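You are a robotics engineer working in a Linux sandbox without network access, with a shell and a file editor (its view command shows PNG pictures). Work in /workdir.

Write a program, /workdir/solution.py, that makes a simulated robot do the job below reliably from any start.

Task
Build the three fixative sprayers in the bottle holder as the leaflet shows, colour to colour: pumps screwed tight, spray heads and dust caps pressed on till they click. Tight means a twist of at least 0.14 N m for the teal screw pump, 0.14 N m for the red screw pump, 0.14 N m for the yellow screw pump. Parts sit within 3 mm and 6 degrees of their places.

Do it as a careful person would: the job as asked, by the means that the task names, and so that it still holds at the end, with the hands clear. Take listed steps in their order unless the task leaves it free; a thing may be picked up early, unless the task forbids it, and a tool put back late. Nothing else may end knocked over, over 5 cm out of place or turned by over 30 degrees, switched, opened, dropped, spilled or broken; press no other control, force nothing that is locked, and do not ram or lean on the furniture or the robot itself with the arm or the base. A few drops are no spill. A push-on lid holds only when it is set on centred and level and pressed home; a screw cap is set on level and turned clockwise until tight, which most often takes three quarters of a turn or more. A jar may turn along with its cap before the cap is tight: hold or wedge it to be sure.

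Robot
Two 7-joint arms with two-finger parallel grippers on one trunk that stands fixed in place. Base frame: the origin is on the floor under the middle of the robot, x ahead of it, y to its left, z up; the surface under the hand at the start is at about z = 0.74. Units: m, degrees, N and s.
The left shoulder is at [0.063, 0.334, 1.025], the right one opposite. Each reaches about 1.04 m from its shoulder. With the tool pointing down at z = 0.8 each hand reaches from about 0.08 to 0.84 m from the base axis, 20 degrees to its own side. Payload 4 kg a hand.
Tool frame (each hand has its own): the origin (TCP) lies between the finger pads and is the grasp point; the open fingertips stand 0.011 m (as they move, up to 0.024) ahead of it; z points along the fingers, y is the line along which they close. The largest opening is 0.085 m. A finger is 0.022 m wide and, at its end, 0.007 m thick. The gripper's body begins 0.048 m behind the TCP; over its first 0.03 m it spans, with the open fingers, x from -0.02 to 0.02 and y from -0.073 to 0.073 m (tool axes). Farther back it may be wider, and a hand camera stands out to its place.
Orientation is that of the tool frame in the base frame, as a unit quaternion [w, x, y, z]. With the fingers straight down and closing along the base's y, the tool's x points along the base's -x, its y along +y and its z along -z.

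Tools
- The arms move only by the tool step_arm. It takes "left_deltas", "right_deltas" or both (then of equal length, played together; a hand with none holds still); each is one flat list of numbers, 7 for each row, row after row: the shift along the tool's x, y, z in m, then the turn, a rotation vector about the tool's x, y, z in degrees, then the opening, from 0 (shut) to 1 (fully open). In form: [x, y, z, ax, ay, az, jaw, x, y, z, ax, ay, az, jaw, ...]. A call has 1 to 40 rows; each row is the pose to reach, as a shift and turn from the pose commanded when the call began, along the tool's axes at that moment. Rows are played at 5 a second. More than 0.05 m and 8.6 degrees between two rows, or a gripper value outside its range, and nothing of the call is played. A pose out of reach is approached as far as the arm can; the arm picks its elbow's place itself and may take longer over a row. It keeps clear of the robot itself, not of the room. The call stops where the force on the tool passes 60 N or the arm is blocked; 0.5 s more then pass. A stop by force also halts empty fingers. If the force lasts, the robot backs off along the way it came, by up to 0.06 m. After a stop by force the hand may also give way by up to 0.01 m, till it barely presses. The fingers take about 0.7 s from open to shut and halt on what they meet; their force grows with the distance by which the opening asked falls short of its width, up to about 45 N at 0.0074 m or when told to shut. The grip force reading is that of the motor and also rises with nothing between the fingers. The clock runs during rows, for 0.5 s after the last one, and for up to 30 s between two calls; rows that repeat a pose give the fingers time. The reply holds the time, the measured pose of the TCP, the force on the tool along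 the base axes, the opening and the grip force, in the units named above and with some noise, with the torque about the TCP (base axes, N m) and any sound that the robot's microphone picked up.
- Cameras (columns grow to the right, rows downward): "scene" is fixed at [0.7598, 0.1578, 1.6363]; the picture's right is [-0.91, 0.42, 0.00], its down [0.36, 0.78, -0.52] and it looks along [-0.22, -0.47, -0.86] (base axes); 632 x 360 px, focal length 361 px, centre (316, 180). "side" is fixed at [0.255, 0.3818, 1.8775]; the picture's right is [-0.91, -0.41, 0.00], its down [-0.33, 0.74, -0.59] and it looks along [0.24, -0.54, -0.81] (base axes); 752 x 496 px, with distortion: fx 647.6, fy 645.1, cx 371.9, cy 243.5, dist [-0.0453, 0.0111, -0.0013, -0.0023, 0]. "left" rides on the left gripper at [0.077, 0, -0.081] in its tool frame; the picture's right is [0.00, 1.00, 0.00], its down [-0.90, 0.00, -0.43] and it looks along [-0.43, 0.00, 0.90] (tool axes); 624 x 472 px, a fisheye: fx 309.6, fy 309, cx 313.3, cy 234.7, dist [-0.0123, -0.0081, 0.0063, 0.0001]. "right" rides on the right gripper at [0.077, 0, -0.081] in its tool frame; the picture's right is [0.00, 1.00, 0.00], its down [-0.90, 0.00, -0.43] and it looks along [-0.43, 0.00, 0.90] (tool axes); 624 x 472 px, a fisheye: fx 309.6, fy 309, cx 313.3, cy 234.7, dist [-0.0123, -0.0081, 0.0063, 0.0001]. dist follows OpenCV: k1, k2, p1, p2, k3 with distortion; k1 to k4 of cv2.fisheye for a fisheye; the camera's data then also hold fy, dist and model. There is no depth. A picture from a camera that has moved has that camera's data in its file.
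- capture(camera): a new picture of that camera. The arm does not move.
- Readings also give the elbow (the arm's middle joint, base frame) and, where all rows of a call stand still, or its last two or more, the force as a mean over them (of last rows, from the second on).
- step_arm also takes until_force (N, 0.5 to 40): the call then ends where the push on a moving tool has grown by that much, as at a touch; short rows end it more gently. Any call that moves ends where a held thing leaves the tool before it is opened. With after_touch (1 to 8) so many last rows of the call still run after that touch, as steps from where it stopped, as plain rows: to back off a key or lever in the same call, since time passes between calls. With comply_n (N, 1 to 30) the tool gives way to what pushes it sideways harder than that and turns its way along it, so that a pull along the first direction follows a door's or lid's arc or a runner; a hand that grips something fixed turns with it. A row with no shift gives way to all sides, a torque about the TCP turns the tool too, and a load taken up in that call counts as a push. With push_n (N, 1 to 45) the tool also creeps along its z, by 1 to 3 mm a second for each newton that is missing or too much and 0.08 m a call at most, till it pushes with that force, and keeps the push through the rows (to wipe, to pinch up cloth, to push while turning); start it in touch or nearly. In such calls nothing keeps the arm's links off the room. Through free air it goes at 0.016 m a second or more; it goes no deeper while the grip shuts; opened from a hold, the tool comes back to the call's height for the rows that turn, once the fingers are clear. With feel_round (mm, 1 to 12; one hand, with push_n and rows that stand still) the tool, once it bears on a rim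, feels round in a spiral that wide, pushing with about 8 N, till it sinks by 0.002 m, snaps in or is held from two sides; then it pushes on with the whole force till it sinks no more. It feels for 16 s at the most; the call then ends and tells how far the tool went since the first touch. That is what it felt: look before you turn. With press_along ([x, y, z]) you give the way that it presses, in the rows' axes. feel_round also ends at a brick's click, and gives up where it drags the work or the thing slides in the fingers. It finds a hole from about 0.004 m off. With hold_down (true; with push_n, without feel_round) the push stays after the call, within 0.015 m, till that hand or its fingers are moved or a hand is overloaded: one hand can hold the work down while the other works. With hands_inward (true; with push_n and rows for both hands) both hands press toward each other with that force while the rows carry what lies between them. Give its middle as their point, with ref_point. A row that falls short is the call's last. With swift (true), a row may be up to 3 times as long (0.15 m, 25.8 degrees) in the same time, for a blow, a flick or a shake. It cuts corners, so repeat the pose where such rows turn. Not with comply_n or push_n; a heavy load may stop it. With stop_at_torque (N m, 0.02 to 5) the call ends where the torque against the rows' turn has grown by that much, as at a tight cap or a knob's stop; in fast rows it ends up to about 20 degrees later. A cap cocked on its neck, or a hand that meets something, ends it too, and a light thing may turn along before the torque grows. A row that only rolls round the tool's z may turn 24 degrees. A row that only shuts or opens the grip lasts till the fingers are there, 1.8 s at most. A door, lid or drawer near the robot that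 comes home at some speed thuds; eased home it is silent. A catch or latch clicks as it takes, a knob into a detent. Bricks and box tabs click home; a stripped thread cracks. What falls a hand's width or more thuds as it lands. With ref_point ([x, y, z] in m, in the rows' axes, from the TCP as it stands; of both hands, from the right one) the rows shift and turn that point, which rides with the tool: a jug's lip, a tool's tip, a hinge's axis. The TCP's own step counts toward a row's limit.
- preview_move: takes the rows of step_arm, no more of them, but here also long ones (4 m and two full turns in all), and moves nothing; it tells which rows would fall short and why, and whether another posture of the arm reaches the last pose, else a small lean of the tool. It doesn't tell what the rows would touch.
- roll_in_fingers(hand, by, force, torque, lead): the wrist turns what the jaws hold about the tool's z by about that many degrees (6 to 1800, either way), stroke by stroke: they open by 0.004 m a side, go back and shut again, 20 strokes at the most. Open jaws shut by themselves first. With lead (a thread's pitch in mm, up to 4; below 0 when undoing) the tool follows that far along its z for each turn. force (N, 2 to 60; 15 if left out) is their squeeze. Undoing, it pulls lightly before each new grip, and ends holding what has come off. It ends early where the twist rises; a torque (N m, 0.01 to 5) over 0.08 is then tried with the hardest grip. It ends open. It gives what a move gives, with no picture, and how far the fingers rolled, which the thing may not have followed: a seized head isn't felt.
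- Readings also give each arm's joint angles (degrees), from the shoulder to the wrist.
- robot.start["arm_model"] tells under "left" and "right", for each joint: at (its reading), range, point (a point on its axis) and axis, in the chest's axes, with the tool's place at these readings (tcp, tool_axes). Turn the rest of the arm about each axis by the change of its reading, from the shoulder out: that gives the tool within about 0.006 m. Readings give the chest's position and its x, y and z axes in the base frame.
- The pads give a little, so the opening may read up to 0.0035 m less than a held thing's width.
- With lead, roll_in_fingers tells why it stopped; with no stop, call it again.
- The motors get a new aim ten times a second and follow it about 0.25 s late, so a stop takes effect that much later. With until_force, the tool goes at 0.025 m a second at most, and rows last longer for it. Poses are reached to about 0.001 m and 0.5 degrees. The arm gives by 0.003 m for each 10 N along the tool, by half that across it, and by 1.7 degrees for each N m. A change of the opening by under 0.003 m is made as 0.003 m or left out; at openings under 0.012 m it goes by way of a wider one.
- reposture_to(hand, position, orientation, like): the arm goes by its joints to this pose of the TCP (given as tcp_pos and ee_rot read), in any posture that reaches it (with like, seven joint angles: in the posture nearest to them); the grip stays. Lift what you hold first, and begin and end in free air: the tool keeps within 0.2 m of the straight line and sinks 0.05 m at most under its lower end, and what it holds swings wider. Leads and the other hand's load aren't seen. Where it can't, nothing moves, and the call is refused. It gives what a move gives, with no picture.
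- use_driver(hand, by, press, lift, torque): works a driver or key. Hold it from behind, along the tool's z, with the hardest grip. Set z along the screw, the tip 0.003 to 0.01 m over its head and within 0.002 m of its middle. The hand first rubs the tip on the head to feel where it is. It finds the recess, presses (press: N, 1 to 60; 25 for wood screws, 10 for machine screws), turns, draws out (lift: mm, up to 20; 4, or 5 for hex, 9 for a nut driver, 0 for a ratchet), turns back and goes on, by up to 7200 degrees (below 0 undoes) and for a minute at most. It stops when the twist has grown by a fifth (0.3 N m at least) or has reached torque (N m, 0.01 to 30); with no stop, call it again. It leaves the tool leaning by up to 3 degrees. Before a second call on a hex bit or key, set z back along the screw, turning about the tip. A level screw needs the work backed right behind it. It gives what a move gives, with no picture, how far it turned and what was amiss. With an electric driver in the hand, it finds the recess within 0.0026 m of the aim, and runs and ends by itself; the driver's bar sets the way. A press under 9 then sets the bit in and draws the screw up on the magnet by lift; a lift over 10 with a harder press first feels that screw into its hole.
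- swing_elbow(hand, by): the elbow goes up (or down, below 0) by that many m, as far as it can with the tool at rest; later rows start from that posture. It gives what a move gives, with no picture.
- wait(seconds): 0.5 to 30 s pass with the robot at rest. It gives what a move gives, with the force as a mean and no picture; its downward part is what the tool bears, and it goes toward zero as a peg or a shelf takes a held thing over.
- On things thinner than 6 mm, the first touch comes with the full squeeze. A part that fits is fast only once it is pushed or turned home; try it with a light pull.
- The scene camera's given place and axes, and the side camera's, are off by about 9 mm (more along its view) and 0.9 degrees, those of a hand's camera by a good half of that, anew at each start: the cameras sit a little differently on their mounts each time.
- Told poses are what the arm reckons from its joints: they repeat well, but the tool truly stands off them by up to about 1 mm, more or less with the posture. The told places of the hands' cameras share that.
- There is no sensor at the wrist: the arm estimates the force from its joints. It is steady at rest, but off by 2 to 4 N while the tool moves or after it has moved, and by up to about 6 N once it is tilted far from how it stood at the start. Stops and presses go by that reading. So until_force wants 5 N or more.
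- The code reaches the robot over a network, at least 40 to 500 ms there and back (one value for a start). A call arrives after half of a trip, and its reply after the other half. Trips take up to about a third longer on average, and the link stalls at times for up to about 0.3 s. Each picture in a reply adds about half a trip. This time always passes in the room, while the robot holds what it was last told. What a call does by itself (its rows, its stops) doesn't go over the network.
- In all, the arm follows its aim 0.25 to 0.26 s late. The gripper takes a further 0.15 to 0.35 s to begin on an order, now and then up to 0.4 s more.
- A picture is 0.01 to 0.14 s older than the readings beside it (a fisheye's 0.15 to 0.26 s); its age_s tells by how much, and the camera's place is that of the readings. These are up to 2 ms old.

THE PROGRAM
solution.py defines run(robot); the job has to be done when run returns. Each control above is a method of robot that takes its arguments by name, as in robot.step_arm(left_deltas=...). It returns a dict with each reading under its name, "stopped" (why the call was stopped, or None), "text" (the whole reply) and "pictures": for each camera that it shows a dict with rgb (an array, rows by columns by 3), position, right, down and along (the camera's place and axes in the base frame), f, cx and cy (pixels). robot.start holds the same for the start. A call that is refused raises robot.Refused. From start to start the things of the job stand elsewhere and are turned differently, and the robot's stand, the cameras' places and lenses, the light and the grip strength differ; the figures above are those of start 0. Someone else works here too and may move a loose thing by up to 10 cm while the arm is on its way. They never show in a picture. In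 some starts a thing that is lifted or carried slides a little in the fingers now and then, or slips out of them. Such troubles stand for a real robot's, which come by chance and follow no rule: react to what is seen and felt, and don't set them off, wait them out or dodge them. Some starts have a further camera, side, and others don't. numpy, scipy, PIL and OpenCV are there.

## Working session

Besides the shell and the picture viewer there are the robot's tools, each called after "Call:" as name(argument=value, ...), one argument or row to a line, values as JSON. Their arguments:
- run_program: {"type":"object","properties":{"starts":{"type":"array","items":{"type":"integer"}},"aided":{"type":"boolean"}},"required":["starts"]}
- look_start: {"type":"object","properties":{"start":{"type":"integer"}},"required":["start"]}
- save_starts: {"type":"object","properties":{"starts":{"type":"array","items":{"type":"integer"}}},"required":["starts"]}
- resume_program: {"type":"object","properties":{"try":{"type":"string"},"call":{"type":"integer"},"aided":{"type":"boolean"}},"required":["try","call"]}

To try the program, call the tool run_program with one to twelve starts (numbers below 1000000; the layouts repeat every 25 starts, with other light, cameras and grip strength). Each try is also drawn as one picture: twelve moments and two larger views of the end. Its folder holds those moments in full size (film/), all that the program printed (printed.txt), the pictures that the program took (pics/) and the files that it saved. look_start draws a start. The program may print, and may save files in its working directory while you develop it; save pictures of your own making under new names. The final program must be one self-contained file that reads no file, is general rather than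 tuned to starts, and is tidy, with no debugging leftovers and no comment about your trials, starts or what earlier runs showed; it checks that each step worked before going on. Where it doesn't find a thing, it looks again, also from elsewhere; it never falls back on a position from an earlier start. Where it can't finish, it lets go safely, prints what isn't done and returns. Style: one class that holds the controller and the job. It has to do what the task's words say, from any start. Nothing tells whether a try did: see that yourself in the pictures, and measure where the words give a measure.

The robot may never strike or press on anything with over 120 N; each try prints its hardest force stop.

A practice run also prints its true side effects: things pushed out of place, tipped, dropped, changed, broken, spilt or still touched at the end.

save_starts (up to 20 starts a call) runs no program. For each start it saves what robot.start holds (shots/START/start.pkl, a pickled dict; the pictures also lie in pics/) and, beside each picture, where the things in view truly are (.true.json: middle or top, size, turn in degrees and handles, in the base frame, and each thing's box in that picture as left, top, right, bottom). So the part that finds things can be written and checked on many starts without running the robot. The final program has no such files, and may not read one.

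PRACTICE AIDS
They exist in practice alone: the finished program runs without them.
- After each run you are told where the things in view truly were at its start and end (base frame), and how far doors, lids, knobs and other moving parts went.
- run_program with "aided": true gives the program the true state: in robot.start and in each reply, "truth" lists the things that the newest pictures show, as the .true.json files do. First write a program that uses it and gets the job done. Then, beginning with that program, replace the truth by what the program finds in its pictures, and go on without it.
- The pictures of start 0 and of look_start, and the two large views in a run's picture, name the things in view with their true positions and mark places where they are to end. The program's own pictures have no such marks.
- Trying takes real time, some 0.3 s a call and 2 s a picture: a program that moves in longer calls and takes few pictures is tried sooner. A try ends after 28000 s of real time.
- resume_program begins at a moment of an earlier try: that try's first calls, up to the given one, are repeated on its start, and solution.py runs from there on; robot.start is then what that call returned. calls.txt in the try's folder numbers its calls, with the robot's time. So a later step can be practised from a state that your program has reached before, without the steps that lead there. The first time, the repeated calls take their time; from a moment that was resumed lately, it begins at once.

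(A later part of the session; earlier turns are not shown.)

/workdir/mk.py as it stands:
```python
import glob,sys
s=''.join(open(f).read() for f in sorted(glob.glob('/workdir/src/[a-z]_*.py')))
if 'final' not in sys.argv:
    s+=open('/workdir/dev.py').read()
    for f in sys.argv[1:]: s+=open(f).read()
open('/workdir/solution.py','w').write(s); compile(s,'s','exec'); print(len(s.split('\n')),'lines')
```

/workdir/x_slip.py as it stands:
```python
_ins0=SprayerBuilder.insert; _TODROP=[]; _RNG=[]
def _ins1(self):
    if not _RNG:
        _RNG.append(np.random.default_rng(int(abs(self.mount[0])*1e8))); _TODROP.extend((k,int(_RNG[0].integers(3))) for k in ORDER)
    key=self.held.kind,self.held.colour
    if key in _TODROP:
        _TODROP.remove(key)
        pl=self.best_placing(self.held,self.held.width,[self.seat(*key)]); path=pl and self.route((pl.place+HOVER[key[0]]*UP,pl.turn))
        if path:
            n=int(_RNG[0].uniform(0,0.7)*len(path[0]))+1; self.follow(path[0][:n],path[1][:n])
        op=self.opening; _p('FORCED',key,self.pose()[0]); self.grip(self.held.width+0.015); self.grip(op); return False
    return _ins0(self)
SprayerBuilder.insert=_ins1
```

```bash
cd /workdir && cat src/e_move.py
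```

```text
    # ------------------------------------------------------------------ moving

    def pose(self, hand='right'):
        w, x, y, z = self.state[hand + '_ee_rot']
        return np.array(self.state[hand + '_tcp_pos']), Rotation.from_quat([x, y, z, w]).as_matrix()

    def width(self):
        return self.state['right_width']

    def push(self):
        """The upward force on the working hand."""
        return self.state['right_wrist_force'][2]

    def twist(self):
        """The torque on the working hand about the vertical."""
        return self.state['right_torque'][2]

    def step(self, rows, hand='right', **options):
        """Plays rows of shifts and turns; True if nothing stopped them."""
        jaw = np.clip(self.opening / FULL_OPENING, 0, 1)
        rows = np.column_stack([rows, np.full(len(rows), jaw)])
        self.state = self.robot.step_arm(**{hand + '_deltas': rows.ravel().tolist()}, **options)
        self.clicked |= 'snap' in self.state['text']
        return self.state['stopped'] is None

    def grip(self, opening):
        self.opening = opening
        self.step(np.zeros((4, 6)))

    def rows_to(self, places, turns, hand='right'):
        place, turn = self.pose(hand)
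        return np.hstack([(places - place) @ turn, Rotation.from_matrix(turn.T @ turns).as_rotvec(degrees=True)])

    def arrived(self, place, turn, shift=0.005, angle=3.0, hand='right'):
        row = self.rows_to(place, turn, hand)
        return np.linalg.norm(row[:3]) < shift and np.linalg.norm(row[3:]) < angle

    def follow(self, places, turns, hand='right', **options):
        """Follows a path; True if the hand got to its end."""
        while len(places):
            rows = self.rows_to(places[:39], turns[:39], hand)
            jumps = np.linalg.norm(np.diff(rows[:, 3:], axis=0), axis=1) > 8.5
            ends = np.append(jumps | (np.linalg.norm(rows[1:, 3:], axis=1) > 160), True)
            count = ends.argmax() + 1
            if not self.step(rows[[*range(count), count - 1]], hand, **options):
                return False
            if not self.arrived(places[count - 1], turns[count - 1], 0.012, 3.0, hand):
                return False
            places, turns = places[count:], turns[count:]
        return True

    @staticmethod
    def line(start, end, long_way=False, stride=0.035):
        """Poses along a straight line, with the hand's lean and its yaw each changing evenly."""
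        leans, yaws = [], []
        for _, turn in (start, end):
            leans.append(unit(np.cross(-UP, turn[:, 2])) * angle_between(-UP, turn[:, 2]))
            level = Rotation.from_rotvec(-leans[-1], degrees=True).as_matrix() @ turn @ DOWN
            yaws.append(np.degrees(np.arctan2(level[1, 0], level[0, 0])))
        lean, yaw, shift = leans[1] - leans[0], (yaws[1] - yaws[0] + 180) % 360 - 180, end[0] - start[0]
        yaw -= long_way * np.copysign(360, yaw)
        count = int(max(np.linalg.norm(shift) / stride, np.hypot(yaw, 1.4 * np.linalg.norm(lean)) / 7)) + 1
        shares = np.arange(1, count + 1)[:, None] / count
        turns = Rotation.from_rotvec(leans[0] + shares * lean, degrees=True).as_matrix()
        return start[0] + shares * shift, turns @ about(2, yaws[0] + shares[:, 0] * yaw) @ DOWN

    def move(self, place, turn=None, stride=0.02, **options):
        """A short straight move."""
        start = self.pose()
        return self.follow(*self.line(start, (place, start[1] if turn is None else turn), stride=stride), **options)

    def ease_to(self, place, turn, force=8):
        """A slow move that ends at a touch; a halt shortly before the end takes out the arm's error."""
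        way = place - self.pose()[0]
        stops = [place - 0.007 * unit(way)] * bool(np.linalg.norm(way) > 0.014) + [place]
        return all(self.move(stop, turn, stride=0.005, until_force=force) for stop in stops)

    def joints(self, places, turns):
        """The working arm's joint angles with the elbow up, and how far they are from a limit or a dead point."""
        upper, fore, hand = self.links
        wrist = places - hand * turns[..., 2] - self.shoulder
        span = np.linalg.norm(wrist, axis=-1)
        bend = np.arccos(np.clip((span ** 2 - upper ** 2 - fore ** 2) / (2 * upper * fore), -1, 1))
        pitch = np.arccos(wrist[..., 2] / span) - np.arctan2(fore * np.sin(bend), upper + fore * np.cos(bend))
        heading = np.arctan2(wrist[..., 1], wrist[..., 0])
        forearm = about(2, np.degrees(heading)) @ about(1, np.degrees(pitch + bend))
        local = forearm.swapaxes(-1, -2) @ turns @ about(2, 180)
        angles = np.degrees(np.stack([
            heading, pitch, 0 * bend, bend, -np.arctan2(local[..., 1, 2], local[..., 0, 2]),
            np.arccos(np.clip(local[..., 2, 2], -1, 1)), -np.arctan2(local[..., 2, 1], -local[..., 2, 0])], axis=-1))
        slack = np.minimum(angles - self.joint_ranges[:, 0], self.joint_ranges[:, 1] - angles).min(axis=-1)
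        return angles, np.minimum(slack, np.minimum(angles[..., 5], angles[..., 3] - 10))

    def clearance(self, places, turns, width, solids, held=None):
        """For each pose, the least gap between the hand, with what it holds, and the solids, table or wall."""
        centres, radii = self.hand_spheres(width)
        if held:
            centres, radii = (np.concatenate(pair) for pair in zip((centres, radii), self.part_spheres(held)))
        points = places[..., None, :] + centres @ turns.swapaxes(-1, -2)
        over_table = points[..., 2] - self.table + 0.02 * (centres[:, 2] > -0.02)
        off_wall = points[..., 1] - self.wall - 0.02 * (centres[:, 2] < -0.2)
        return (np.minimum(self.distance(points, solids), np.minimum(over_table, off_wall)) - radii).min(axis=-1)

    def within_reach(self, place, turn, height):
        """A pose raised to a height, and drawn in as far as the arm's length asks."""
        place = np.array([*place[:2], max(place[2], height)])
        wrist = place - self.links[2] * turn[:, 2] - self.shoulder
        room = np.sqrt(max(0.01, (0.97 * self.links[:2].sum()) ** 2 - wrist[2] ** 2))
        place[:2] -= unit(wrist[:2]) * max(0.0, np.linalg.norm(wrist[:2]) - room)
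        return place, turn

    def route(self, goal):
        """The lowest path to a pose that keeps the hand off all things and the joints off their limits."""
        start, solids, width = self.pose(), self.solids(), max(self.width(), self.opening)
        ends = np.array([start[0], goal[0]]), np.array([start[1], goal[1]])
        gaps = np.minimum([0.02, 0.005], self.clearance(*ends, width, solids, self.held).min() - 0.002)
        slack = min(5.0, self.joints(*ends)[1].min() - 1)
        heights = [0.0, *(self.table + np.array([0.2, 0.27, 0.34]))]
        routes = [[start, self.within_reach(*start, z), self.within_reach(*goal, z), goal] for z in heights]
        middle = (self.shoulder + [0.48, 0.0, 0.03], about(2, 180) @ DOWN)
        routes += [[*stops[:2], middle, *stops[2:]] for stops in routes[2:]]
        for gap, stops in product(gaps, routes):
            legs = []
            for leg in zip(stops, stops[1:]):
                for long_way in (False, True):
                    places, turns = self.line(*leg, long_way)
                    angles, slacks = self.joints(np.vstack([leg[0][0], places]), np.array([leg[0][1], *turns]))
                    if (slacks.min() > slack and np.abs(np.diff(angles, axis=0)).max() < 45
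                            and self.clearance(places, turns, width, solids, self.held).min() > gap):
                        legs.append((places, turns))
                        break
            if len(legs) == len(stops) - 1:
                return tuple(np.concatenate(column) for column in zip(*legs))
        return None

    def wrist_flipped(self):
        """Whether the wrist is bent the other way, which leaves it little room to roll."""
        return self.state['right_joint angles'][5] < -10

    def go_by_route(self, place, turn):
        path = self.route((place, turn))
        return bool(path) and self.follow(*path) and self.arrived(place, turn)

    def go_by_joints(self, place, turn):
        """Rises, takes the elbow-up posture high over a pose, and comes down to it."""
        above = self.within_reach(place, turn, self.table + 0.36)
        self.move(*self.within_reach(*self.pose(), self.table + 0.36))
        x, y, z, w = Rotation.from_matrix(turn).as_quat().tolist()
        try:
            self.state = self.robot.reposture_to(hand='right', position=above[0].tolist(), orientation=[w, x, y, z],
                                                 like=self.joints(*above)[0].tolist())
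        except self.robot.Refused:
            return False
        return self.go_by_route(place, turn)

    def travel(self, place, turn):
        """Goes to a pose in free air; True if the hand got there."""
        if self.arrived(place, turn, 0.002, 1.0) or self.go_by_route(place, turn):
            return True
        return (not self.held or self.still_held()) and self.go_by_joints(place, turn)

    def park_other_arm(self):
        """Swings the left hand out to its own side, clear of the work and of the pictures."""
        place, turn = self.pose('left')
        shoulder = self.shoulder * [1, -1, 1]
        heading = np.degrees(np.arctan2(*(place - shoulder)[1::-1]))
        parked = shoulder + [0.34, 0.03, 0.045], about(2, 5 - heading) @ turn
        if not self.follow(*self.line((place, turn), parked), hand='left'):
            raise RuntimeError('the left arm could not be moved out of the way')

    def roll(self, degrees, per_row=24, **options):
        """Turns the hand about its own axis; clockwise as seen from the wrist."""
        angles = np.linspace(0, degrees, int(np.ceil(abs(degrees) / per_row)) + 1)[1:]
        return self.step(angles[:, None] * [0, 0, 0, 0, 0, 1], **options)

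    def way_out(self, place, turn, held, solids, length=0.08):
        """The roomiest straight way for the hand and its part to a spot from which both can rise.

        Gives the way's end, and the least gap on it.
        """
        slopes = about(2, np.arange(0, 360, 22.5))[:, None] @ about(1, [20, 40, 60, 78])
        ways, shares = np.array([UP, *slopes[..., 2].reshape(-1, 3)]), np.linspace(0.1, 1, 10)[:, None]
        out = place + shares * length * ways[:, None]
        passed = np.concatenate([out, out[:, -1:] + shares[1::2] * length * UP], axis=1)
        hand, both = (self.clearance(passed, turn, held.width, solids, load) for load in (None, held))
        score = 5 * np.minimum(hand.min(axis=1), 0.006) + 5 * np.minimum(both.min(axis=1), 0.006)
        score += np.minimum(both, 0.015).mean(axis=1) + 0.003 * ways[:, 2]
        score += 0.01 * np.minimum(self.joints(out, turn)[1].min(axis=1), 3)
        return out[score.argmax(), -1], both[score.argmax()].min()

    def bear_down(self, force, until_click=False, lowest=-np.inf):
        """Presses straight down in steps, holding the hand on its line while the arm gives."""
        (start, turn), idle, asked = self.pose(), self.push(), np.zeros(3)
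        for _ in range(30):
            place, missing = self.pose()[0], force - (self.push() - idle)
            if missing < 1.5 or place[2] < lowest or (until_click and self.clicked):
                break
            ahead, down = asked - (place - start), min(0.002 if until_click else 0.004, 0.0006 * missing)
            shift = np.array([*(start - place + down * ahead / max(-ahead[2], 0.004))[:2], -down])
            asked += shift
            if not self.step([self.rows_to(place + shift, turn)] * 2):
                break
        self.strain = SimpleNamespace(ahead=asked - (self.pose()[0] - start), idle=idle, force=self.push() - idle)

    def ease_off(self):
        """Takes back the push of `bear_down`, as far as it is still there."""
        (place, turn), strain = self.pose(), self.strain
        if self.push() - strain.idle > max(3.0, 0.4 * strain.force):
            self.step(np.linspace(0, 1, 5)[1:, None] * self.rows_to(place - strain.ahead, turn))
```

```bash
cd /workdir && python3 mk.py x_slip.py
```

```text
1617 lines
```

Call:
run_program(
  starts=[313,302,305,322,323,307],
  aided=true,
)

```text
start 313: the program ran to its end; ended at 1669 s after 697 calls; force stops 0; side effects: none; picture: runs/033_start313/film.png
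truly, at the start (base frame, m): small teal bottle middle [0.521, -0.179, 0.796], turned -158.0 degrees; small red bottle middle [0.545, -0.249, 0.796], turned -39.0 degrees; small yellow bottle middle [0.498, -0.321, 0.796], turned -77.0 degrees; teal screw pump middle [0.788, -0.556, 0.753], turned -58.0 degrees; teal spray head middle [0.545, -0.019, 0.748], turned -126.0 degrees; teal dust cap middle [0.746, -0.247, 0.754], turned -178.0 degrees; red screw pump middle [0.544, -0.587, 0.753], turned -166.0 degrees; red spray head middle [0.734, -0.114, 0.748], turned 42.0 degrees; red dust cap middle [0.572, -0.332, 0.754], turned -159.0 degrees; yellow screw pump middle [0.529, -0.468, 0.753], turned -113.0 degrees; yellow spray head middle [0.685, -0.035, 0.748], turned 53.0 degrees; yellow dust cap middle [0.778, -0.294, 0.754], turned -27.0 degrees; red hand rest stick middle [0.684, 0.071, 0.758], turned 0.0 degrees; dust trough middle [0.684, 0.128, 0.763], turned 0.0 degrees; grey batten rest middle [0.685, 0.16, 0.749], turned -90.0 degrees; top rail middle [0.684, 0.188, 0.759], turned 0.0 degrees
truly, at the end (base frame, m): small teal bottle middle [0.649, -0.256, 0.804], turned 136.0 degrees; small red bottle middle [0.649, -0.34, 0.804], turned -62.0 degrees; small yellow bottle middle [0.65, -0.425, 0.804], turned 135.0 degrees; teal screw pump middle [0.649, -0.256, 0.823], turned 70.0 degrees; teal spray head middle [0.649, -0.256, 0.88], turned 80.0 degrees; teal dust cap middle [0.649, -0.256, 0.878], turned -148.0 degrees; red screw pump middle [0.649, -0.34, 0.823], turned -73.0 degrees; red spray head middle [0.649, -0.34, 0.88], turned 25.0 degrees; red dust cap middle [0.649, -0.34, 0.878], turned 171.0 degrees; yellow screw pump middle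 [0.65, -0.425, 0.823], turned -130.0 degrees; yellow spray head middle [0.65, -0.425, 0.88], turned 8.0 degrees; yellow dust cap middle [0.65, -0.425, 0.878], turned -54.0 degrees; easel base middle [0.66, 0.45, 0.755], turned -90.0 degrees; ledge rail middle [0.684, 0.245, 0.766], turned 0.0 degrees; pump stand middle [0.68, -0.608, 0.786], turned 0.0 degrees
The yellow bottle slipped out of the fingers.
The teal pump is tight at 0.29 N m.
The red pump is tight at 0.28 N m.
The yellow pump slipped out of the fingers.
The yellow pump slipped out of the fingers.
The yellow pump is tight at 0.32 N m.
The teal head slipped out of the fingers.
The yellow cap slipped out of the fingers.
All three sprayers are built.
calls 697 pics 106 clock 1668.6 real 1278 done 12

start 302: the program ran to its end; ended at 3002 s after 1219 calls; force stops 0; side effects: spray yellow cap is still touched; picture: runs/033_start302/film.png
truly, at the start (base frame, m): small teal bottle middle [0.5, -0.103, 0.796], turned 76.0 degrees; small red bottle middle [0.586, 0.039, 0.796], turned 88.0 degrees; small yellow bottle middle [0.606, -0.051, 0.796], turned 0.0 degrees; teal screw pump middle [0.716, -0.441, 0.753], turned 59.0 degrees; teal spray head middle [0.698, -0.187, 0.748], turned 89.0 degrees; teal dust cap middle [0.522, -0.637, 0.754], turned -15.0 degrees; red screw pump middle [0.568, -0.633, 0.753], turned 132.0 degrees; red spray head middle [0.669, -0.061, 0.748], turned 113.0 degrees; red dust cap middle [0.673, -0.257, 0.754], turned -13.0 degrees; yellow screw pump middle [0.663, -0.373, 0.753], turned -23.0 degrees; yellow spray head middle [0.721, -0.238, 0.748], turned -31.0 degrees; yellow dust cap middle [0.496, -0.179, 0.754], turned -75.0 degrees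; pump stand middle [0.572, -0.579, 0.786], turned -16.0 degrees; red hand rest stick middle [0.634, 0.121, 0.758], turned 0.0 degrees; dust trough middle [0.634, 0.178, 0.763], turned 0.0 degrees; grey batten rest middle [0.635, 0.21, 0.749], turned -90.0 degrees
truly, at the end (base frame, m): small teal bottle middle [0.599, -0.205, 0.804], turned 68.0 degrees; small red bottle middle [0.6, -0.29, 0.804], turned 33.0 degrees; small yellow bottle middle [0.6, -0.374, 0.804], turned 166.0 degrees; teal screw pump middle [0.599, -0.205, 0.823], turned 165.0 degrees; teal spray head middle [0.599, -0.205, 0.88], turned 128.0 degrees; teal dust cap middle [0.599, -0.205, 0.878], turned 97.0 degrees; red screw pump middle [0.6, -0.29, 0.823], turned 52.0 degrees; red spray head middle [0.6, -0.29, 0.88], turned -112.0 degrees; red dust cap middle [0.6, -0.29, 0.878], turned -19.0 degrees; yellow screw pump middle [0.6, -0.374, 0.823], turned -142.0 degrees; yellow spray head middle [0.6, -0.374, 0.88], turned -25.0 degrees; yellow dust cap middle [0.139, -0.126, 0.752], turned 27.0 degrees; pump stand middle [0.572, -0.579, 0.786], turned -16.0 degrees; ledge rail middle [0.634, 0.295, 0.766], turned 0.0 degrees; easel base middle [0.61, 0.5, 0.755], turned -90.0 degrees; top rail middle [0.634, 0.238, 0.759], turned 0.0 degrees
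The red bottle slipped out of the fingers.
The yellow bottle slipped out of the fingers.
The yellow bottle slipped out of the fingers.
The yellow bottle slipped out of the fingers.
The teal pump is tight at 0.30 N m.
The red pump is tight at 0.41 N m.
The yellow pump slipped out of the fingers.
The yellow pump slipped out of the fingers.
The yellow pump is tight at 0.25 N m.
The teal head slipped out of the fingers.
The yellow cap slipped out of the fingers.
Not done: yellow cap
calls 1219 pics 318 clock 3001.9 real 2563 done 11

start 305: the program ran to its end; ended at 1666 s after 731 calls; force stops 0; side effects: none; picture: runs/033_start305/film.png
truly, at the start (base frame, m): small teal bottle middle [0.478, -0.013, 0.796], turned 173.0 degrees; small red bottle middle [0.722, -0.101, 0.796], turned -159.0 degrees; small yellow bottle middle [0.46, -0.201, 0.796], turned 19.0 degrees; teal screw pump middle [0.695, -0.375, 0.753], turned -68.0 degrees; teal spray head middle [0.631, 0.017, 0.748], turned 174.0 degrees; teal dust cap middle [0.651, -0.645, 0.754], turned -60.0 degrees; red screw pump middle [0.477, -0.306, 0.753], turned 11.0 degrees; red spray head middle [0.663, -0.163, 0.748], turned -63.0 degrees; red dust cap middle [0.711, -0.233, 0.754], turned -129.0 degrees; yellow screw pump middle [0.702, -0.438, 0.753], turned -129.0 degrees; yellow spray head middle [0.587, 0.051, 0.748], turned -117.0 degrees; yellow dust cap middle [0.741, -0.298, 0.754], turned 175.0 degrees; red hand rest stick middle [0.634, 0.121, 0.758], turned 0.0 degrees; pump stand middle [0.63, -0.558, 0.786], turned 0.0 degrees; dust trough middle [0.634, 0.178, 0.763], turned 0.0 degrees; grey batten rest middle [0.634, 0.21, 0.749], turned -90.0 degrees
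truly, at the end (base frame, m): small teal bottle middle [0.6, -0.205, 0.804], turned 80.0 degrees; small red bottle middle [0.599, -0.29, 0.804], turned -134.0 degrees; small yellow bottle middle [0.6, -0.376, 0.804], turned 65.0 degrees; teal screw pump middle [0.6, -0.205, 0.823], turned 81.0 degrees; teal spray head middle [0.819, 0.121, 0.747], turned -50.0 degrees; teal dust cap middle [0.651, -0.645, 0.754], turned -60.0 degrees; red screw pump middle [0.599, -0.29, 0.823], turned 126.0 degrees; red spray head middle [0.599, -0.29, 0.88], turned -67.0 degrees; red dust cap middle [0.599, -0.29, 0.878], turned -137.0 degrees; yellow screw pump middle [0.6, -0.376, 0.823], turned -54.0 degrees; yellow spray head middle [0.6, -0.376, 0.88], turned -154.0 degrees; yellow dust cap middle [0.6, -0.376, 0.878], turned 137.0 degrees; ledge rail middle [0.634, 0.295, 0.766], turned 0.0 degrees; pump stand middle [0.63, -0.558, 0.786], turned 0.0 degrees; easel base middle [0.609, 0.5, 0.755], turned -90.0 degrees; top rail middle [0.634, 0.238, 0.759], turned 0.0 degrees
The yellow bottle slipped out of the fingers.
The teal pump is tight at 0.26 N m.
The red pump is tight at 0.23 N m.
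The yellow pump slipped out of the fingers.
The yellow pump is tight at 0.35 N m.
The teal head slipped out of the fingers.
The yellow cap slipped out of the fingers.
Not done: teal head, teal cap
calls 731 pics 160 clock 1666.1 real 1284 done 10

start 322: the program ran to its end; ended at 2360 s after 1037 calls; force stops 0; side effects: none; picture: runs/033_start322/film.png
truly, at the start (base frame, m): small teal bottle middle [0.726, -0.173, 0.796], turned -41.0 degrees; small red bottle middle [0.813, -0.218, 0.796], turned 59.0 degrees; small yellow bottle middle [0.731, -0.051, 0.796], turned 117.0 degrees; teal screw pump middle [0.639, -0.552, 0.753], turned 78.0 degrees; teal spray head middle [0.576, -0.159, 0.748], turned 120.0 degrees; teal dust cap middle [0.61, -0.244, 0.754], turned 144.0 degrees; red screw pump middle [0.552, -0.295, 0.753], turned 80.0 degrees; red spray head middle [0.507, -0.087, 0.748], turned 149.0 degrees; red dust cap middle [0.622, -0.668, 0.754], turned 88.0 degrees; yellow screw pump middle [0.815, -0.328, 0.753], turned -9.0 degrees; yellow spray head middle [0.777, -0.398, 0.748], turned 89.0 degrees; yellow dust cap middle [0.644, -0.413, 0.754], turned 32.0 degrees; red hand rest stick middle [0.734, 0.071, 0.758], turned 0.0 degrees
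truly, at the end (base frame, m): small teal bottle middle [0.699, -0.255, 0.804], turned 41.0 degrees; small red bottle middle [0.7, -0.34, 0.804], turned 79.0 degrees; small yellow bottle middle [0.699, -0.426, 0.804], turned 14.0 degrees; teal screw pump middle [0.699, -0.255, 0.823], turned -116.0 degrees; teal spray head middle [0.699, -0.255, 0.88], turned 112.0 degrees; teal dust cap middle [0.699, -0.255, 0.878], turned 103.0 degrees; red screw pump middle [0.7, -0.34, 0.823], turned -145.0 degrees; red spray head middle [0.7, -0.34, 0.88], turned 120.0 degrees; red dust cap middle [0.7, -0.34, 0.878], turned 148.0 degrees; yellow screw pump middle [0.699, -0.426, 0.823], turned 131.0 degrees; yellow spray head middle [0.75, -0.369, 0.748], turned 85.0 degrees; yellow dust cap middle [0.57, -0.345, 0.754], turned 24.0 degrees; pump stand middle [0.727, -0.549, 0.786], turned 24.0 degrees
The teal bottle slipped out of the fingers.
The teal pump slipped out of the fingers.
The teal pump is tight at 0.38 N m.
The red pump is tight at 0.24 N m.
The yellow pump is tight at 0.38 N m.
The yellow head slipped out of the fingers.
The yellow head is not seen in its place.
The yellow head is not seen in its place.
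The yellow head is not seen in its place.
The yellow head is not seen in its place.
The teal cap slipped out of the fingers.
Not done: yellow head, yellow cap
calls 1036 pics 272 clock 2360.3 real 1865 done 10

start 323: the program ran to its end; ended at 2390 s after 1107 calls; force stops 0; side effects: spray red cap on the floor; picture: runs/033_start323/film.png
truly, at the start (base frame, m): small teal bottle middle [0.427, -0.297, 0.796], turned -41.0 degrees; small red bottle middle [0.63, -0.105, 0.796], turned -5.0 degrees; small yellow bottle middle [0.421, -0.205, 0.796], turned 155.0 degrees; teal screw pump middle [0.524, -0.354, 0.753], turned 170.0 degrees; teal spray head middle [0.519, 0.026, 0.748], turned 108.0 degrees; teal dust cap middle [0.394, -0.411, 0.754], turned -84.0 degrees; red screw pump middle [0.675, -0.683, 0.753], turned 166.0 degrees; red spray head middle [0.549, -0.414, 0.748], turned 88.0 degrees; red dust cap middle [0.525, -0.25, 0.754], turned -73.0 degrees; yellow screw pump middle [0.615, -0.617, 0.753], turned 74.0 degrees; yellow spray head middle [0.705, -0.272, 0.748], turned -107.0 degrees; yellow dust cap middle [0.517, -0.482, 0.754], turned 68.0 degrees; red hand rest stick middle [0.634, 0.121, 0.758], turned 0.0 degrees; dust trough middle [0.634, 0.178, 0.763], turned 0.0 degrees; pump stand middle [0.745, -0.618, 0.786], turned -20.0 degrees; grey batten rest middle [0.635, 0.21, 0.749], turned -90.0 degrees
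truly, at the end (base frame, m): small teal bottle middle [0.599, -0.205, 0.804], turned -46.0 degrees; small red bottle middle [0.6, -0.29, 0.804], turned -26.0 degrees; small yellow bottle middle [0.599, -0.375, 0.804], turned 108.0 degrees; teal screw pump middle [0.599, -0.205, 0.823], turned -163.0 degrees; teal spray head middle [0.599, -0.205, 0.88], turned -61.0 degrees; teal dust cap middle [0.599, -0.205, 0.878], turned -71.0 degrees; red screw pump middle [0.6, -0.29, 0.823], turned 152.0 degrees; red spray head middle [0.6, -0.29, 0.88], turned -111.0 degrees; red dust cap middle [-0.225, 0.511, 0.012], turned 8.0 degrees; yellow screw pump middle [0.599, -0.375, 0.823], turned 82.0 degrees; yellow spray head middle [0.599, -0.375, 0.88], turned -114.0 degrees; yellow dust cap middle [0.599, -0.375, 0.878], turned 83.0 degrees; ledge rail middle [0.634, 0.295, 0.766], turned 0.0 degrees; easel base middle [0.61, 0.5, 0.755], turned -90.0 degrees; top rail middle [0.634, 0.238, 0.759], turned 0.0 degrees; grey batten rest middle [0.634, 0.21, 0.749], turned -90.0 degrees
The red bottle slipped out of the fingers.
The red bottle did not go in and is set down for a new grip.
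The teal pump is tight at 0.47 N m.
The red pump is tight at 0.31 N m.
The yellow pump slipped out of the fingers.
The yellow pump is tight at 0.30 N m.
The teal head slipped out of the fingers.
The red cap slipped out of the fingers.
The red cap is not seen in its place.
The red cap is not seen in its place.
The red cap is not seen in its place.
The red cap is not seen in its place.
The red cap is not seen in its place.
The red cap is not seen in its place.
The red cap is not seen in its place.
The red cap is not seen in its place.
The red cap is not seen in its place.
Not done: red cap
calls 1106 pics 306 clock 2390.3 real 1962 done 11

start 307: the program ran to its end; ended at 1551 s after 699 calls; force stops 0; side effects: none; picture: runs/033_start307/film.png
truly, at the start (base frame, m): small teal bottle middle [0.434, -0.199, 0.796], turned 42.0 degrees; small red bottle middle [0.534, -0.119, 0.796], turned -3.0 degrees; small yellow bottle middle [0.678, -0.027, 0.796], turned -129.0 degrees; teal screw pump middle [0.638, -0.461, 0.753], turned 55.0 degrees; teal spray head middle [0.564, -0.389, 0.748], turned -115.0 degrees; teal dust cap middle [0.573, -0.479, 0.754], turned 24.0 degrees; red screw pump middle [0.558, -0.651, 0.753], turned 139.0 degrees; red spray head middle [0.572, -0.181, 0.748], turned -100.0 degrees; red dust cap middle [0.716, -0.372, 0.754], turned 1.0 degrees; yellow screw pump middle [0.804, -0.401, 0.753], turned 8.0 degrees; yellow spray head middle [0.513, -0.3, 0.748], turned 157.0 degrees; yellow dust cap middle [0.776, -0.251, 0.754], turned 156.0 degrees; pump stand middle [0.656, -0.586, 0.786], turned 0.0 degrees; red hand rest stick middle [0.684, 0.121, 0.758], turned 0.0 degrees
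truly, at the end (base frame, m): small teal bottle middle [0.649, -0.205, 0.804], turned 39.0 degrees; small red bottle middle [0.649, -0.289, 0.804], turned -117.0 degrees; small yellow bottle middle [0.649, -0.374, 0.804], turned -129.0 degrees; teal screw pump middle [0.649, -0.205, 0.823], turned 23.0 degrees; teal spray head middle [0.649, -0.205, 0.88], turned -140.0 degrees; teal dust cap middle [0.649, -0.205, 0.878], turned 55.0 degrees; red screw pump middle [0.649, -0.289, 0.823], turned 168.0 degrees; red spray head middle [0.649, -0.289, 0.88], turned -113.0 degrees; red dust cap middle [0.649, -0.289, 0.878], turned 123.0 degrees; yellow screw pump middle [0.649, -0.374, 0.823], turned -110.0 degrees; yellow spray head middle [0.649, -0.374, 0.88], turned 158.0 degrees; yellow dust cap middle [0.649, -0.374, 0.878], turned 149.0 degrees; pump stand middle [0.656, -0.586, 0.786], turned 0.0 degrees; ledge rail middle [0.684, 0.295, 0.766], turned 0.0 degrees; easel base middle [0.659, 0.5, 0.755], turned -90.0 degrees; top rail middle [0.684, 0.238, 0.759], turned 0.0 degrees
The red bottle slipped out of the fingers.
The teal pump slipped out of the fingers.
The teal pump is tight at 0.30 N m.
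The red pump is tight at 0.35 N m.
The yellow pump is tight at 0.38 N m.
The red head slipped out of the fingers.
The red cap slipped out of the fingers.
The red cap did not go in and is set down for a new grip.
All three sprayers are built.
calls 699 pics 105 clock 1550.7 real 1228 done 12
```

```bash
cd /workdir && python3 sm.py 033; cat seg.sh; cat dev.py
```

```text
033_start302 b0@27:+ | b1@42: FORCED#50 thud#51 | b1@52: exT searchT+ | b2@87: SLIP#94 take! | b2@94: exT searchT reloc SLIP#118 take! | b2@118: exT searchT reloc SLIP#144 | b2@144: exT searchT+ | p0@178: gap0.002-.... 0.39+ | p1@263: reloc | p1@275: exT-.... 0.53+ | p2@362: gap0.001 SLIP#370 take! | p2@370: exT searchT FORCED#396 thud#397 | p2@398: exT searchT reloc | p2@423: exT-.... 0.12 0.20 0.32+ | h0@564: FORCED#572 thud#573 | h0@574: exT searchT- snap aboveT+ | h1@640: exT- snap aboveT+ | h2@696: exT- snap aboveT+ | c0@752: snap+ | c1@780: snap+ | c2@804: FORCED#812 thud#813 | c2@814: searchF | c2@858: searchF | c2@903: searchF | c2@948: searchF | c2@993: searchF | c2@1038: searchF | c2@1083: searchF | c2@1128: searchF | c2@1173: searchF
033_start305 b0@27:+ | b1@42:+ | b2@57: FORCED#65 thud#66 | b2@67: exT searchT reloc | b2@95: exT+ | p0@118: reloc | p0@129: exT-.... 0.24+ | p1@213: exT-.... 0.17+ | p2@304: reloc | p2@315: exT FORCED#331 | p2@333: exT searchT-.... 0.29+ | h0@428: FORCED#436 thud#437 | h0@438: exT searchT NOPLAN >MAKE_ROOM | h0@454: exT searchT NOPLAN >MAKE_ROOM | h0@471: exT searchT NOPLAN >MAKE_ROOM | h0@488: exT searchT NOPLAN >MAKE_ROOM | h1@505: snap+ | h2@536: snap+ | h0@562: exT searchT NOPLAN >MAKE_ROOM | h0@579: exT searchT NOPLAN >MAKE_ROOM | h0@596: exT searchT NOPLAN >MAKE_ROOM | h0@613: exT searchT reloc gap0.004 take! | h0@637: exT searchT NOPLAN >MAKE_ROOM | c1@654: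 snap+ | c2@681: FORCED#689 thud#690 | c2@691: exT searchT snap+
033_start307 b0@27:+ | b1@42: FORCED#50 thud#51 | b1@52: exT searchT+ | b2@85:+ | p0@100: reloc | p0@111: exT FORCED#126 | p0@128: exT searchT-.... 0.25+ | p1@231:-..... 0.27+ | p2@321:-.... 0.29+ | h0@410: GONE take! | h0@412: exT searchT snap+ | h1@456: FORCED#464 thud#465 | h1@466: exT searchT- snap aboveT+ | h2@523:- snap aboveT+ | c0@574: snap+ | c1@600: FORCED#608 thud#609 | c1@610: exT searchT gap0.004 HOLD? ins! | c1@639: exT snap+ | c2@674: snap+
033_start313 b0@27:+ | b1@42:+ | b2@57: FORCED#65 | b2@67: exT searchT+ | p0@98: reloc | p0@109: exT-.... 0.18+ | p1@195: reloc | p1@207: exT-.... 0.18+ | p2@304: SLIP#311 take! | p2@311: exT searchT reloc | p2@338: exT FORCED#354 thud#355 | p2@356: exT searchT-.... 0.28+ | h0@453: FORCED#461 thud#462 | h0@463: exT searchT snap+ | h1@507: snap+ | h2@537:- snap aboveT+ | c0@593: snap+ | c1@621: snap+ | c2@645: FORCED#653 thud#654 | c2@655: exT searchT snap+
033_start322 b0@27: FORCED#35 | b0@37: exT searchT+ | b1@68:+ | b2@83: exT+ | p0@105: FORCED#113 thud#114 | p0@115: exT searchT-.... SLIP#211 -inf !!FORCE#239 -inf 0.57+ | p1@267:-.... 0.32 0.44+ | p2@373: reloc | p2@384: exT-.... 0.58+ | h0@474: snap+ | h1@505: snap+ | h2@532: FORCED#540 thud#541 | h2@542: exF exT exT exT searchT reloc take! | h2@612: exT reloc GONE take! | h2@620: exT- exT exT searchT NOPLAN >MAKE_ROOM reloc gap0.004 | h2@703: NOPLAN >MAKE_ROOM | h2@703: exF exF exT- exT exT searchT NOPLAN >MAKE_ROOM | h2@786: exT- exT exT searchT NOPLAN >MAKE_ROOM | h2@855: exT searchT NOPLAN >MAKE_ROOM | h2@869: exT searchT NOPLAN >MAKE_ROOM | h2@883: exT- exT exT searchT NOPLAN >MAKE_ROOM | c0@953: FORCED#961 thud#962 | c0@963: exT searchT snap+ | c1@1008: snap+
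033_start323 b0@27:+ | b1@42: FORCED#50 thud#51 | b1@52: exT searchT reloc | b1@80: exT LOWER! ins! | b1@117: exT+ | b2@140:+ | p0@155:-..... 0.58+ | p1@242:-.... 0.30 0.46+ | p2@338: FORCED#346 thud#347 | p2@348: exT searchT gap0.003-.... 0.45+ | h0@448: FORCED#456 thud#457 | h0@458: exT searchT snap+ | h1@505: snap+ | h2@539: snap+ | c0@567: snap+ | c1@596: FORCED#604 thud#605 | c1@606: thud#607- searchF | c1@655: exF- searchF | c1@711: exT- exF searchF | c1@770:- searchF | c2@819: snap+ | c1@843: exT- exF searchF | c1@902:- searchF | c1@951: exF- searchF | c1@1007:- searchF | c1@1056:- searchF
#!/bin/bash
# seg.sh run from to [width]
awk -v a=$2 -v b=$3 '{ if (match($0,/^ *#[0-9]+/)) { s=substr($0,RSTART,RLENGTH); gsub(/[ #]/,"",s); n=s+0 } if (n>=a && n<=b) print }' runs/$1/dev.txt | sed -E "s/^ +//; s/np\.float64//g; s/ q \[[^]]*\]//; s/\{'until_force': ([0-9]+)\}/uf\1/; s/\{'push_n': ([0-9]+), 'stop_at_torque': [0-9.]+\}/pn\1/; s/ \(right hand\): the force on the tool changed.*/ force/; s/, / /g; s/  +/ /g" | cut -c1-${4:-170}


# ======================= development harness
import pickle as _pk, time as _time, traceback as _tb
np.set_printoptions(precision=4,suppress=True,linewidth=250)
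_NAME={'bottle':'small %s bottle','pump':'%s screw pump','head':'%s spray head','cap':'%s dust cap'}
_F=open('dev.txt','w',buffering=1); _TH={}; _PICS=[]; _DEPTH=[0]; _N=[0]; _B=[None]
def _p(*a): print('  '*_DEPTH[0]+' '.join(str(x) for x in a),file=_F)
class _Proxy:
    def __init__(s,r): s._r=r; s.start=r.start; s.Refused=r.Refused
    def __getattr__(s,n):
        f=getattr(s._r,n)
        def g(**k):
            r=f(**k); _N[0]+=1
            for t in r.get('truth') or []: _TH[t['name']]=t
            if n=='capture':
                b=_B[0]; p=dict(r['pictures'][k['camera']]); p['rgb']=cv2.imencode('.png',p['rgb'])[1]
                p.update(read={a:v for a,v in b.state.items() if a!='pictures'},truth=r.get('truth'),call=_N[0],held=copy(b.held),mount=b.mount.copy()); _PICS.append(p)
                _p(f'#{_N[0]} PIC {len(_PICS)-1}')
            else:
                h='left' if 'left_deltas' in k else 'right'
                ex=[l for l in r['text'].split('\n') if not l.startswith(('clock','left_','right_','chest','left joints','right joints'))]
                o={a:v for a,v in k.items() if not a.endswith('deltas') and a not in('position','orientation','like','hand')}
                _p(f'#{_N[0]}',n[:4],len(k.get(h+'_deltas',[]))//7,o or '',r['clock'],r[h+'_tcp_pos'],'F',r[h+'_wrist_force'],'Tz',r[h+'_torque'][2],'w',r[h+'_width'],'q',[round(a) for a in r[h+'_joint angles']],(r['stopped'] or '')[:75],[e[:110] for e in ex if not e.startswith('stopped')] or '')
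            return r
        return g
def _tc(p): return p.centre+p.axes[:,2]*{'bottle':0.0005,'pump':-0.03075}.get(p.kind,0)
def _err(p):
    t=_TH.get(_NAME[p.kind]%COLOURS[p.colour])
    s=f'{p.kind}{p.colour} {p.centre} ax {p.axes[:,2].round(2)} m {p.match:.2f}'
    return s+(f" | err {((_tc(p)-t['centre'])*1000).round(1)} tilt {angle_between(p.axes[:,2],UP):.0f}/{t['tilt']}" if t else '')
def _short(x):
    if isinstance(x,SimpleNamespace):
        if hasattr(x,'profile'): return _err(x)
        if hasattr(x,'gap'): return f"pose {x.place} z {x.turn[:,2].round(2)} x {x.turn[:,0].round(2)} w {x.width:.3f} open {x.opening:.3f} gap {x.gap:.3f} {getattr(x,'direct','')}"
        return '.'
    if isinstance(x,np.ndarray): return x.round(4) if x.ndim==1 else '.'
    if isinstance(x,list): return f'[{len(x)}]'
    return x
def _wrap(n,after=None):
    f=getattr(SprayerBuilder,n)
    def g(self,*a,**k):
        _p('>'+n,*[_short(x) for x in a if n not in('take',)]); _DEPTH[0]+=1
        try: r=f(self,*a,**k)
        finally: _DEPTH[0]-=1
        _p('<'+n,_short(r),after(self,a,r) if after else ''); return r
    setattr(SprayerBuilder,n,g)
def _stack(b,a,r):
    c=COLOURS[r.colour]; return f'socket off {((r.centre-b.seat("bottle",r.colour).centre)*1000).round(1)} '+' '.join(f"{k[0]}{(np.array(_TH[_NAME[k]%c]['centre'])*1000).round().astype(int)}t{_TH[_NAME[k]%c]['tilt']}" for k in PROFILES if _NAME[k]%c in _TH and list(PROFILES).index(k)<=list(PROFILES).index(r.kind))
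for _n in 'go_by_joints grip_step fit_part search plan take confirm put_down insert screw press_from_above bear_down stroke lower_in press_on inspect make_room let_go examine'.split():
    if hasattr(SprayerBuilder,_n): _wrap(_n)
_wrap('explore',lambda b,a,r:f'mount {b.mount} holder {b.holder.centre} {b.holder.slots}\n'+'\n'.join(_err(p) for p in b.parts.values()))
_wrap('find_parts',lambda b,a,r:[_err(b.parts[k]) for k in a[1] if k in b.parts] if len(a[1])<12 else '')
_wrap('measure_hold',lambda b,a,r:f'{b.held.centre} {b.held.axes[:,2].round(3)} '+_err(b.carried(b.held,*b.pose())) if b.held else '')
_wrap('hollowness')
_mh0=SprayerBuilder.measure_hold
def _mh1(self,view):
    h=self.held; _p('EXPECT',h.centre,h.axes[:,2].round(3),_err(self.carried(h,*self.pose()))); return _mh0(self,view)
SprayerBuilder.measure_hold=_mh1
_ss0=SprayerBuilder.see_top
def _ss2(self,v,k,c):
    r=_ss0(self,v,k,c); _p(f'top {k}{c} m {r.match:.2f} rise {(r.centre[2]-self.seat(k,c).centre[2])*1000:.1f}',_stack(self,None,r)); return r
SprayerBuilder.see_top=_ss2
def run(robot):
    t0=_time.time(); b=_B[0]=SprayerBuilder(_Proxy(robot))
    try: b.run()
    except Exception: _p(_tb.format_exc()); print(_tb.format_exc()[-600:])
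    _pk.dump(_PICS,open('pics.pkl','wb'))
    print('calls',_N[0],'pics',len(_PICS),'clock',b.state['clock'],'real',round(_time.time()-t0),'done',len(b.done))
```

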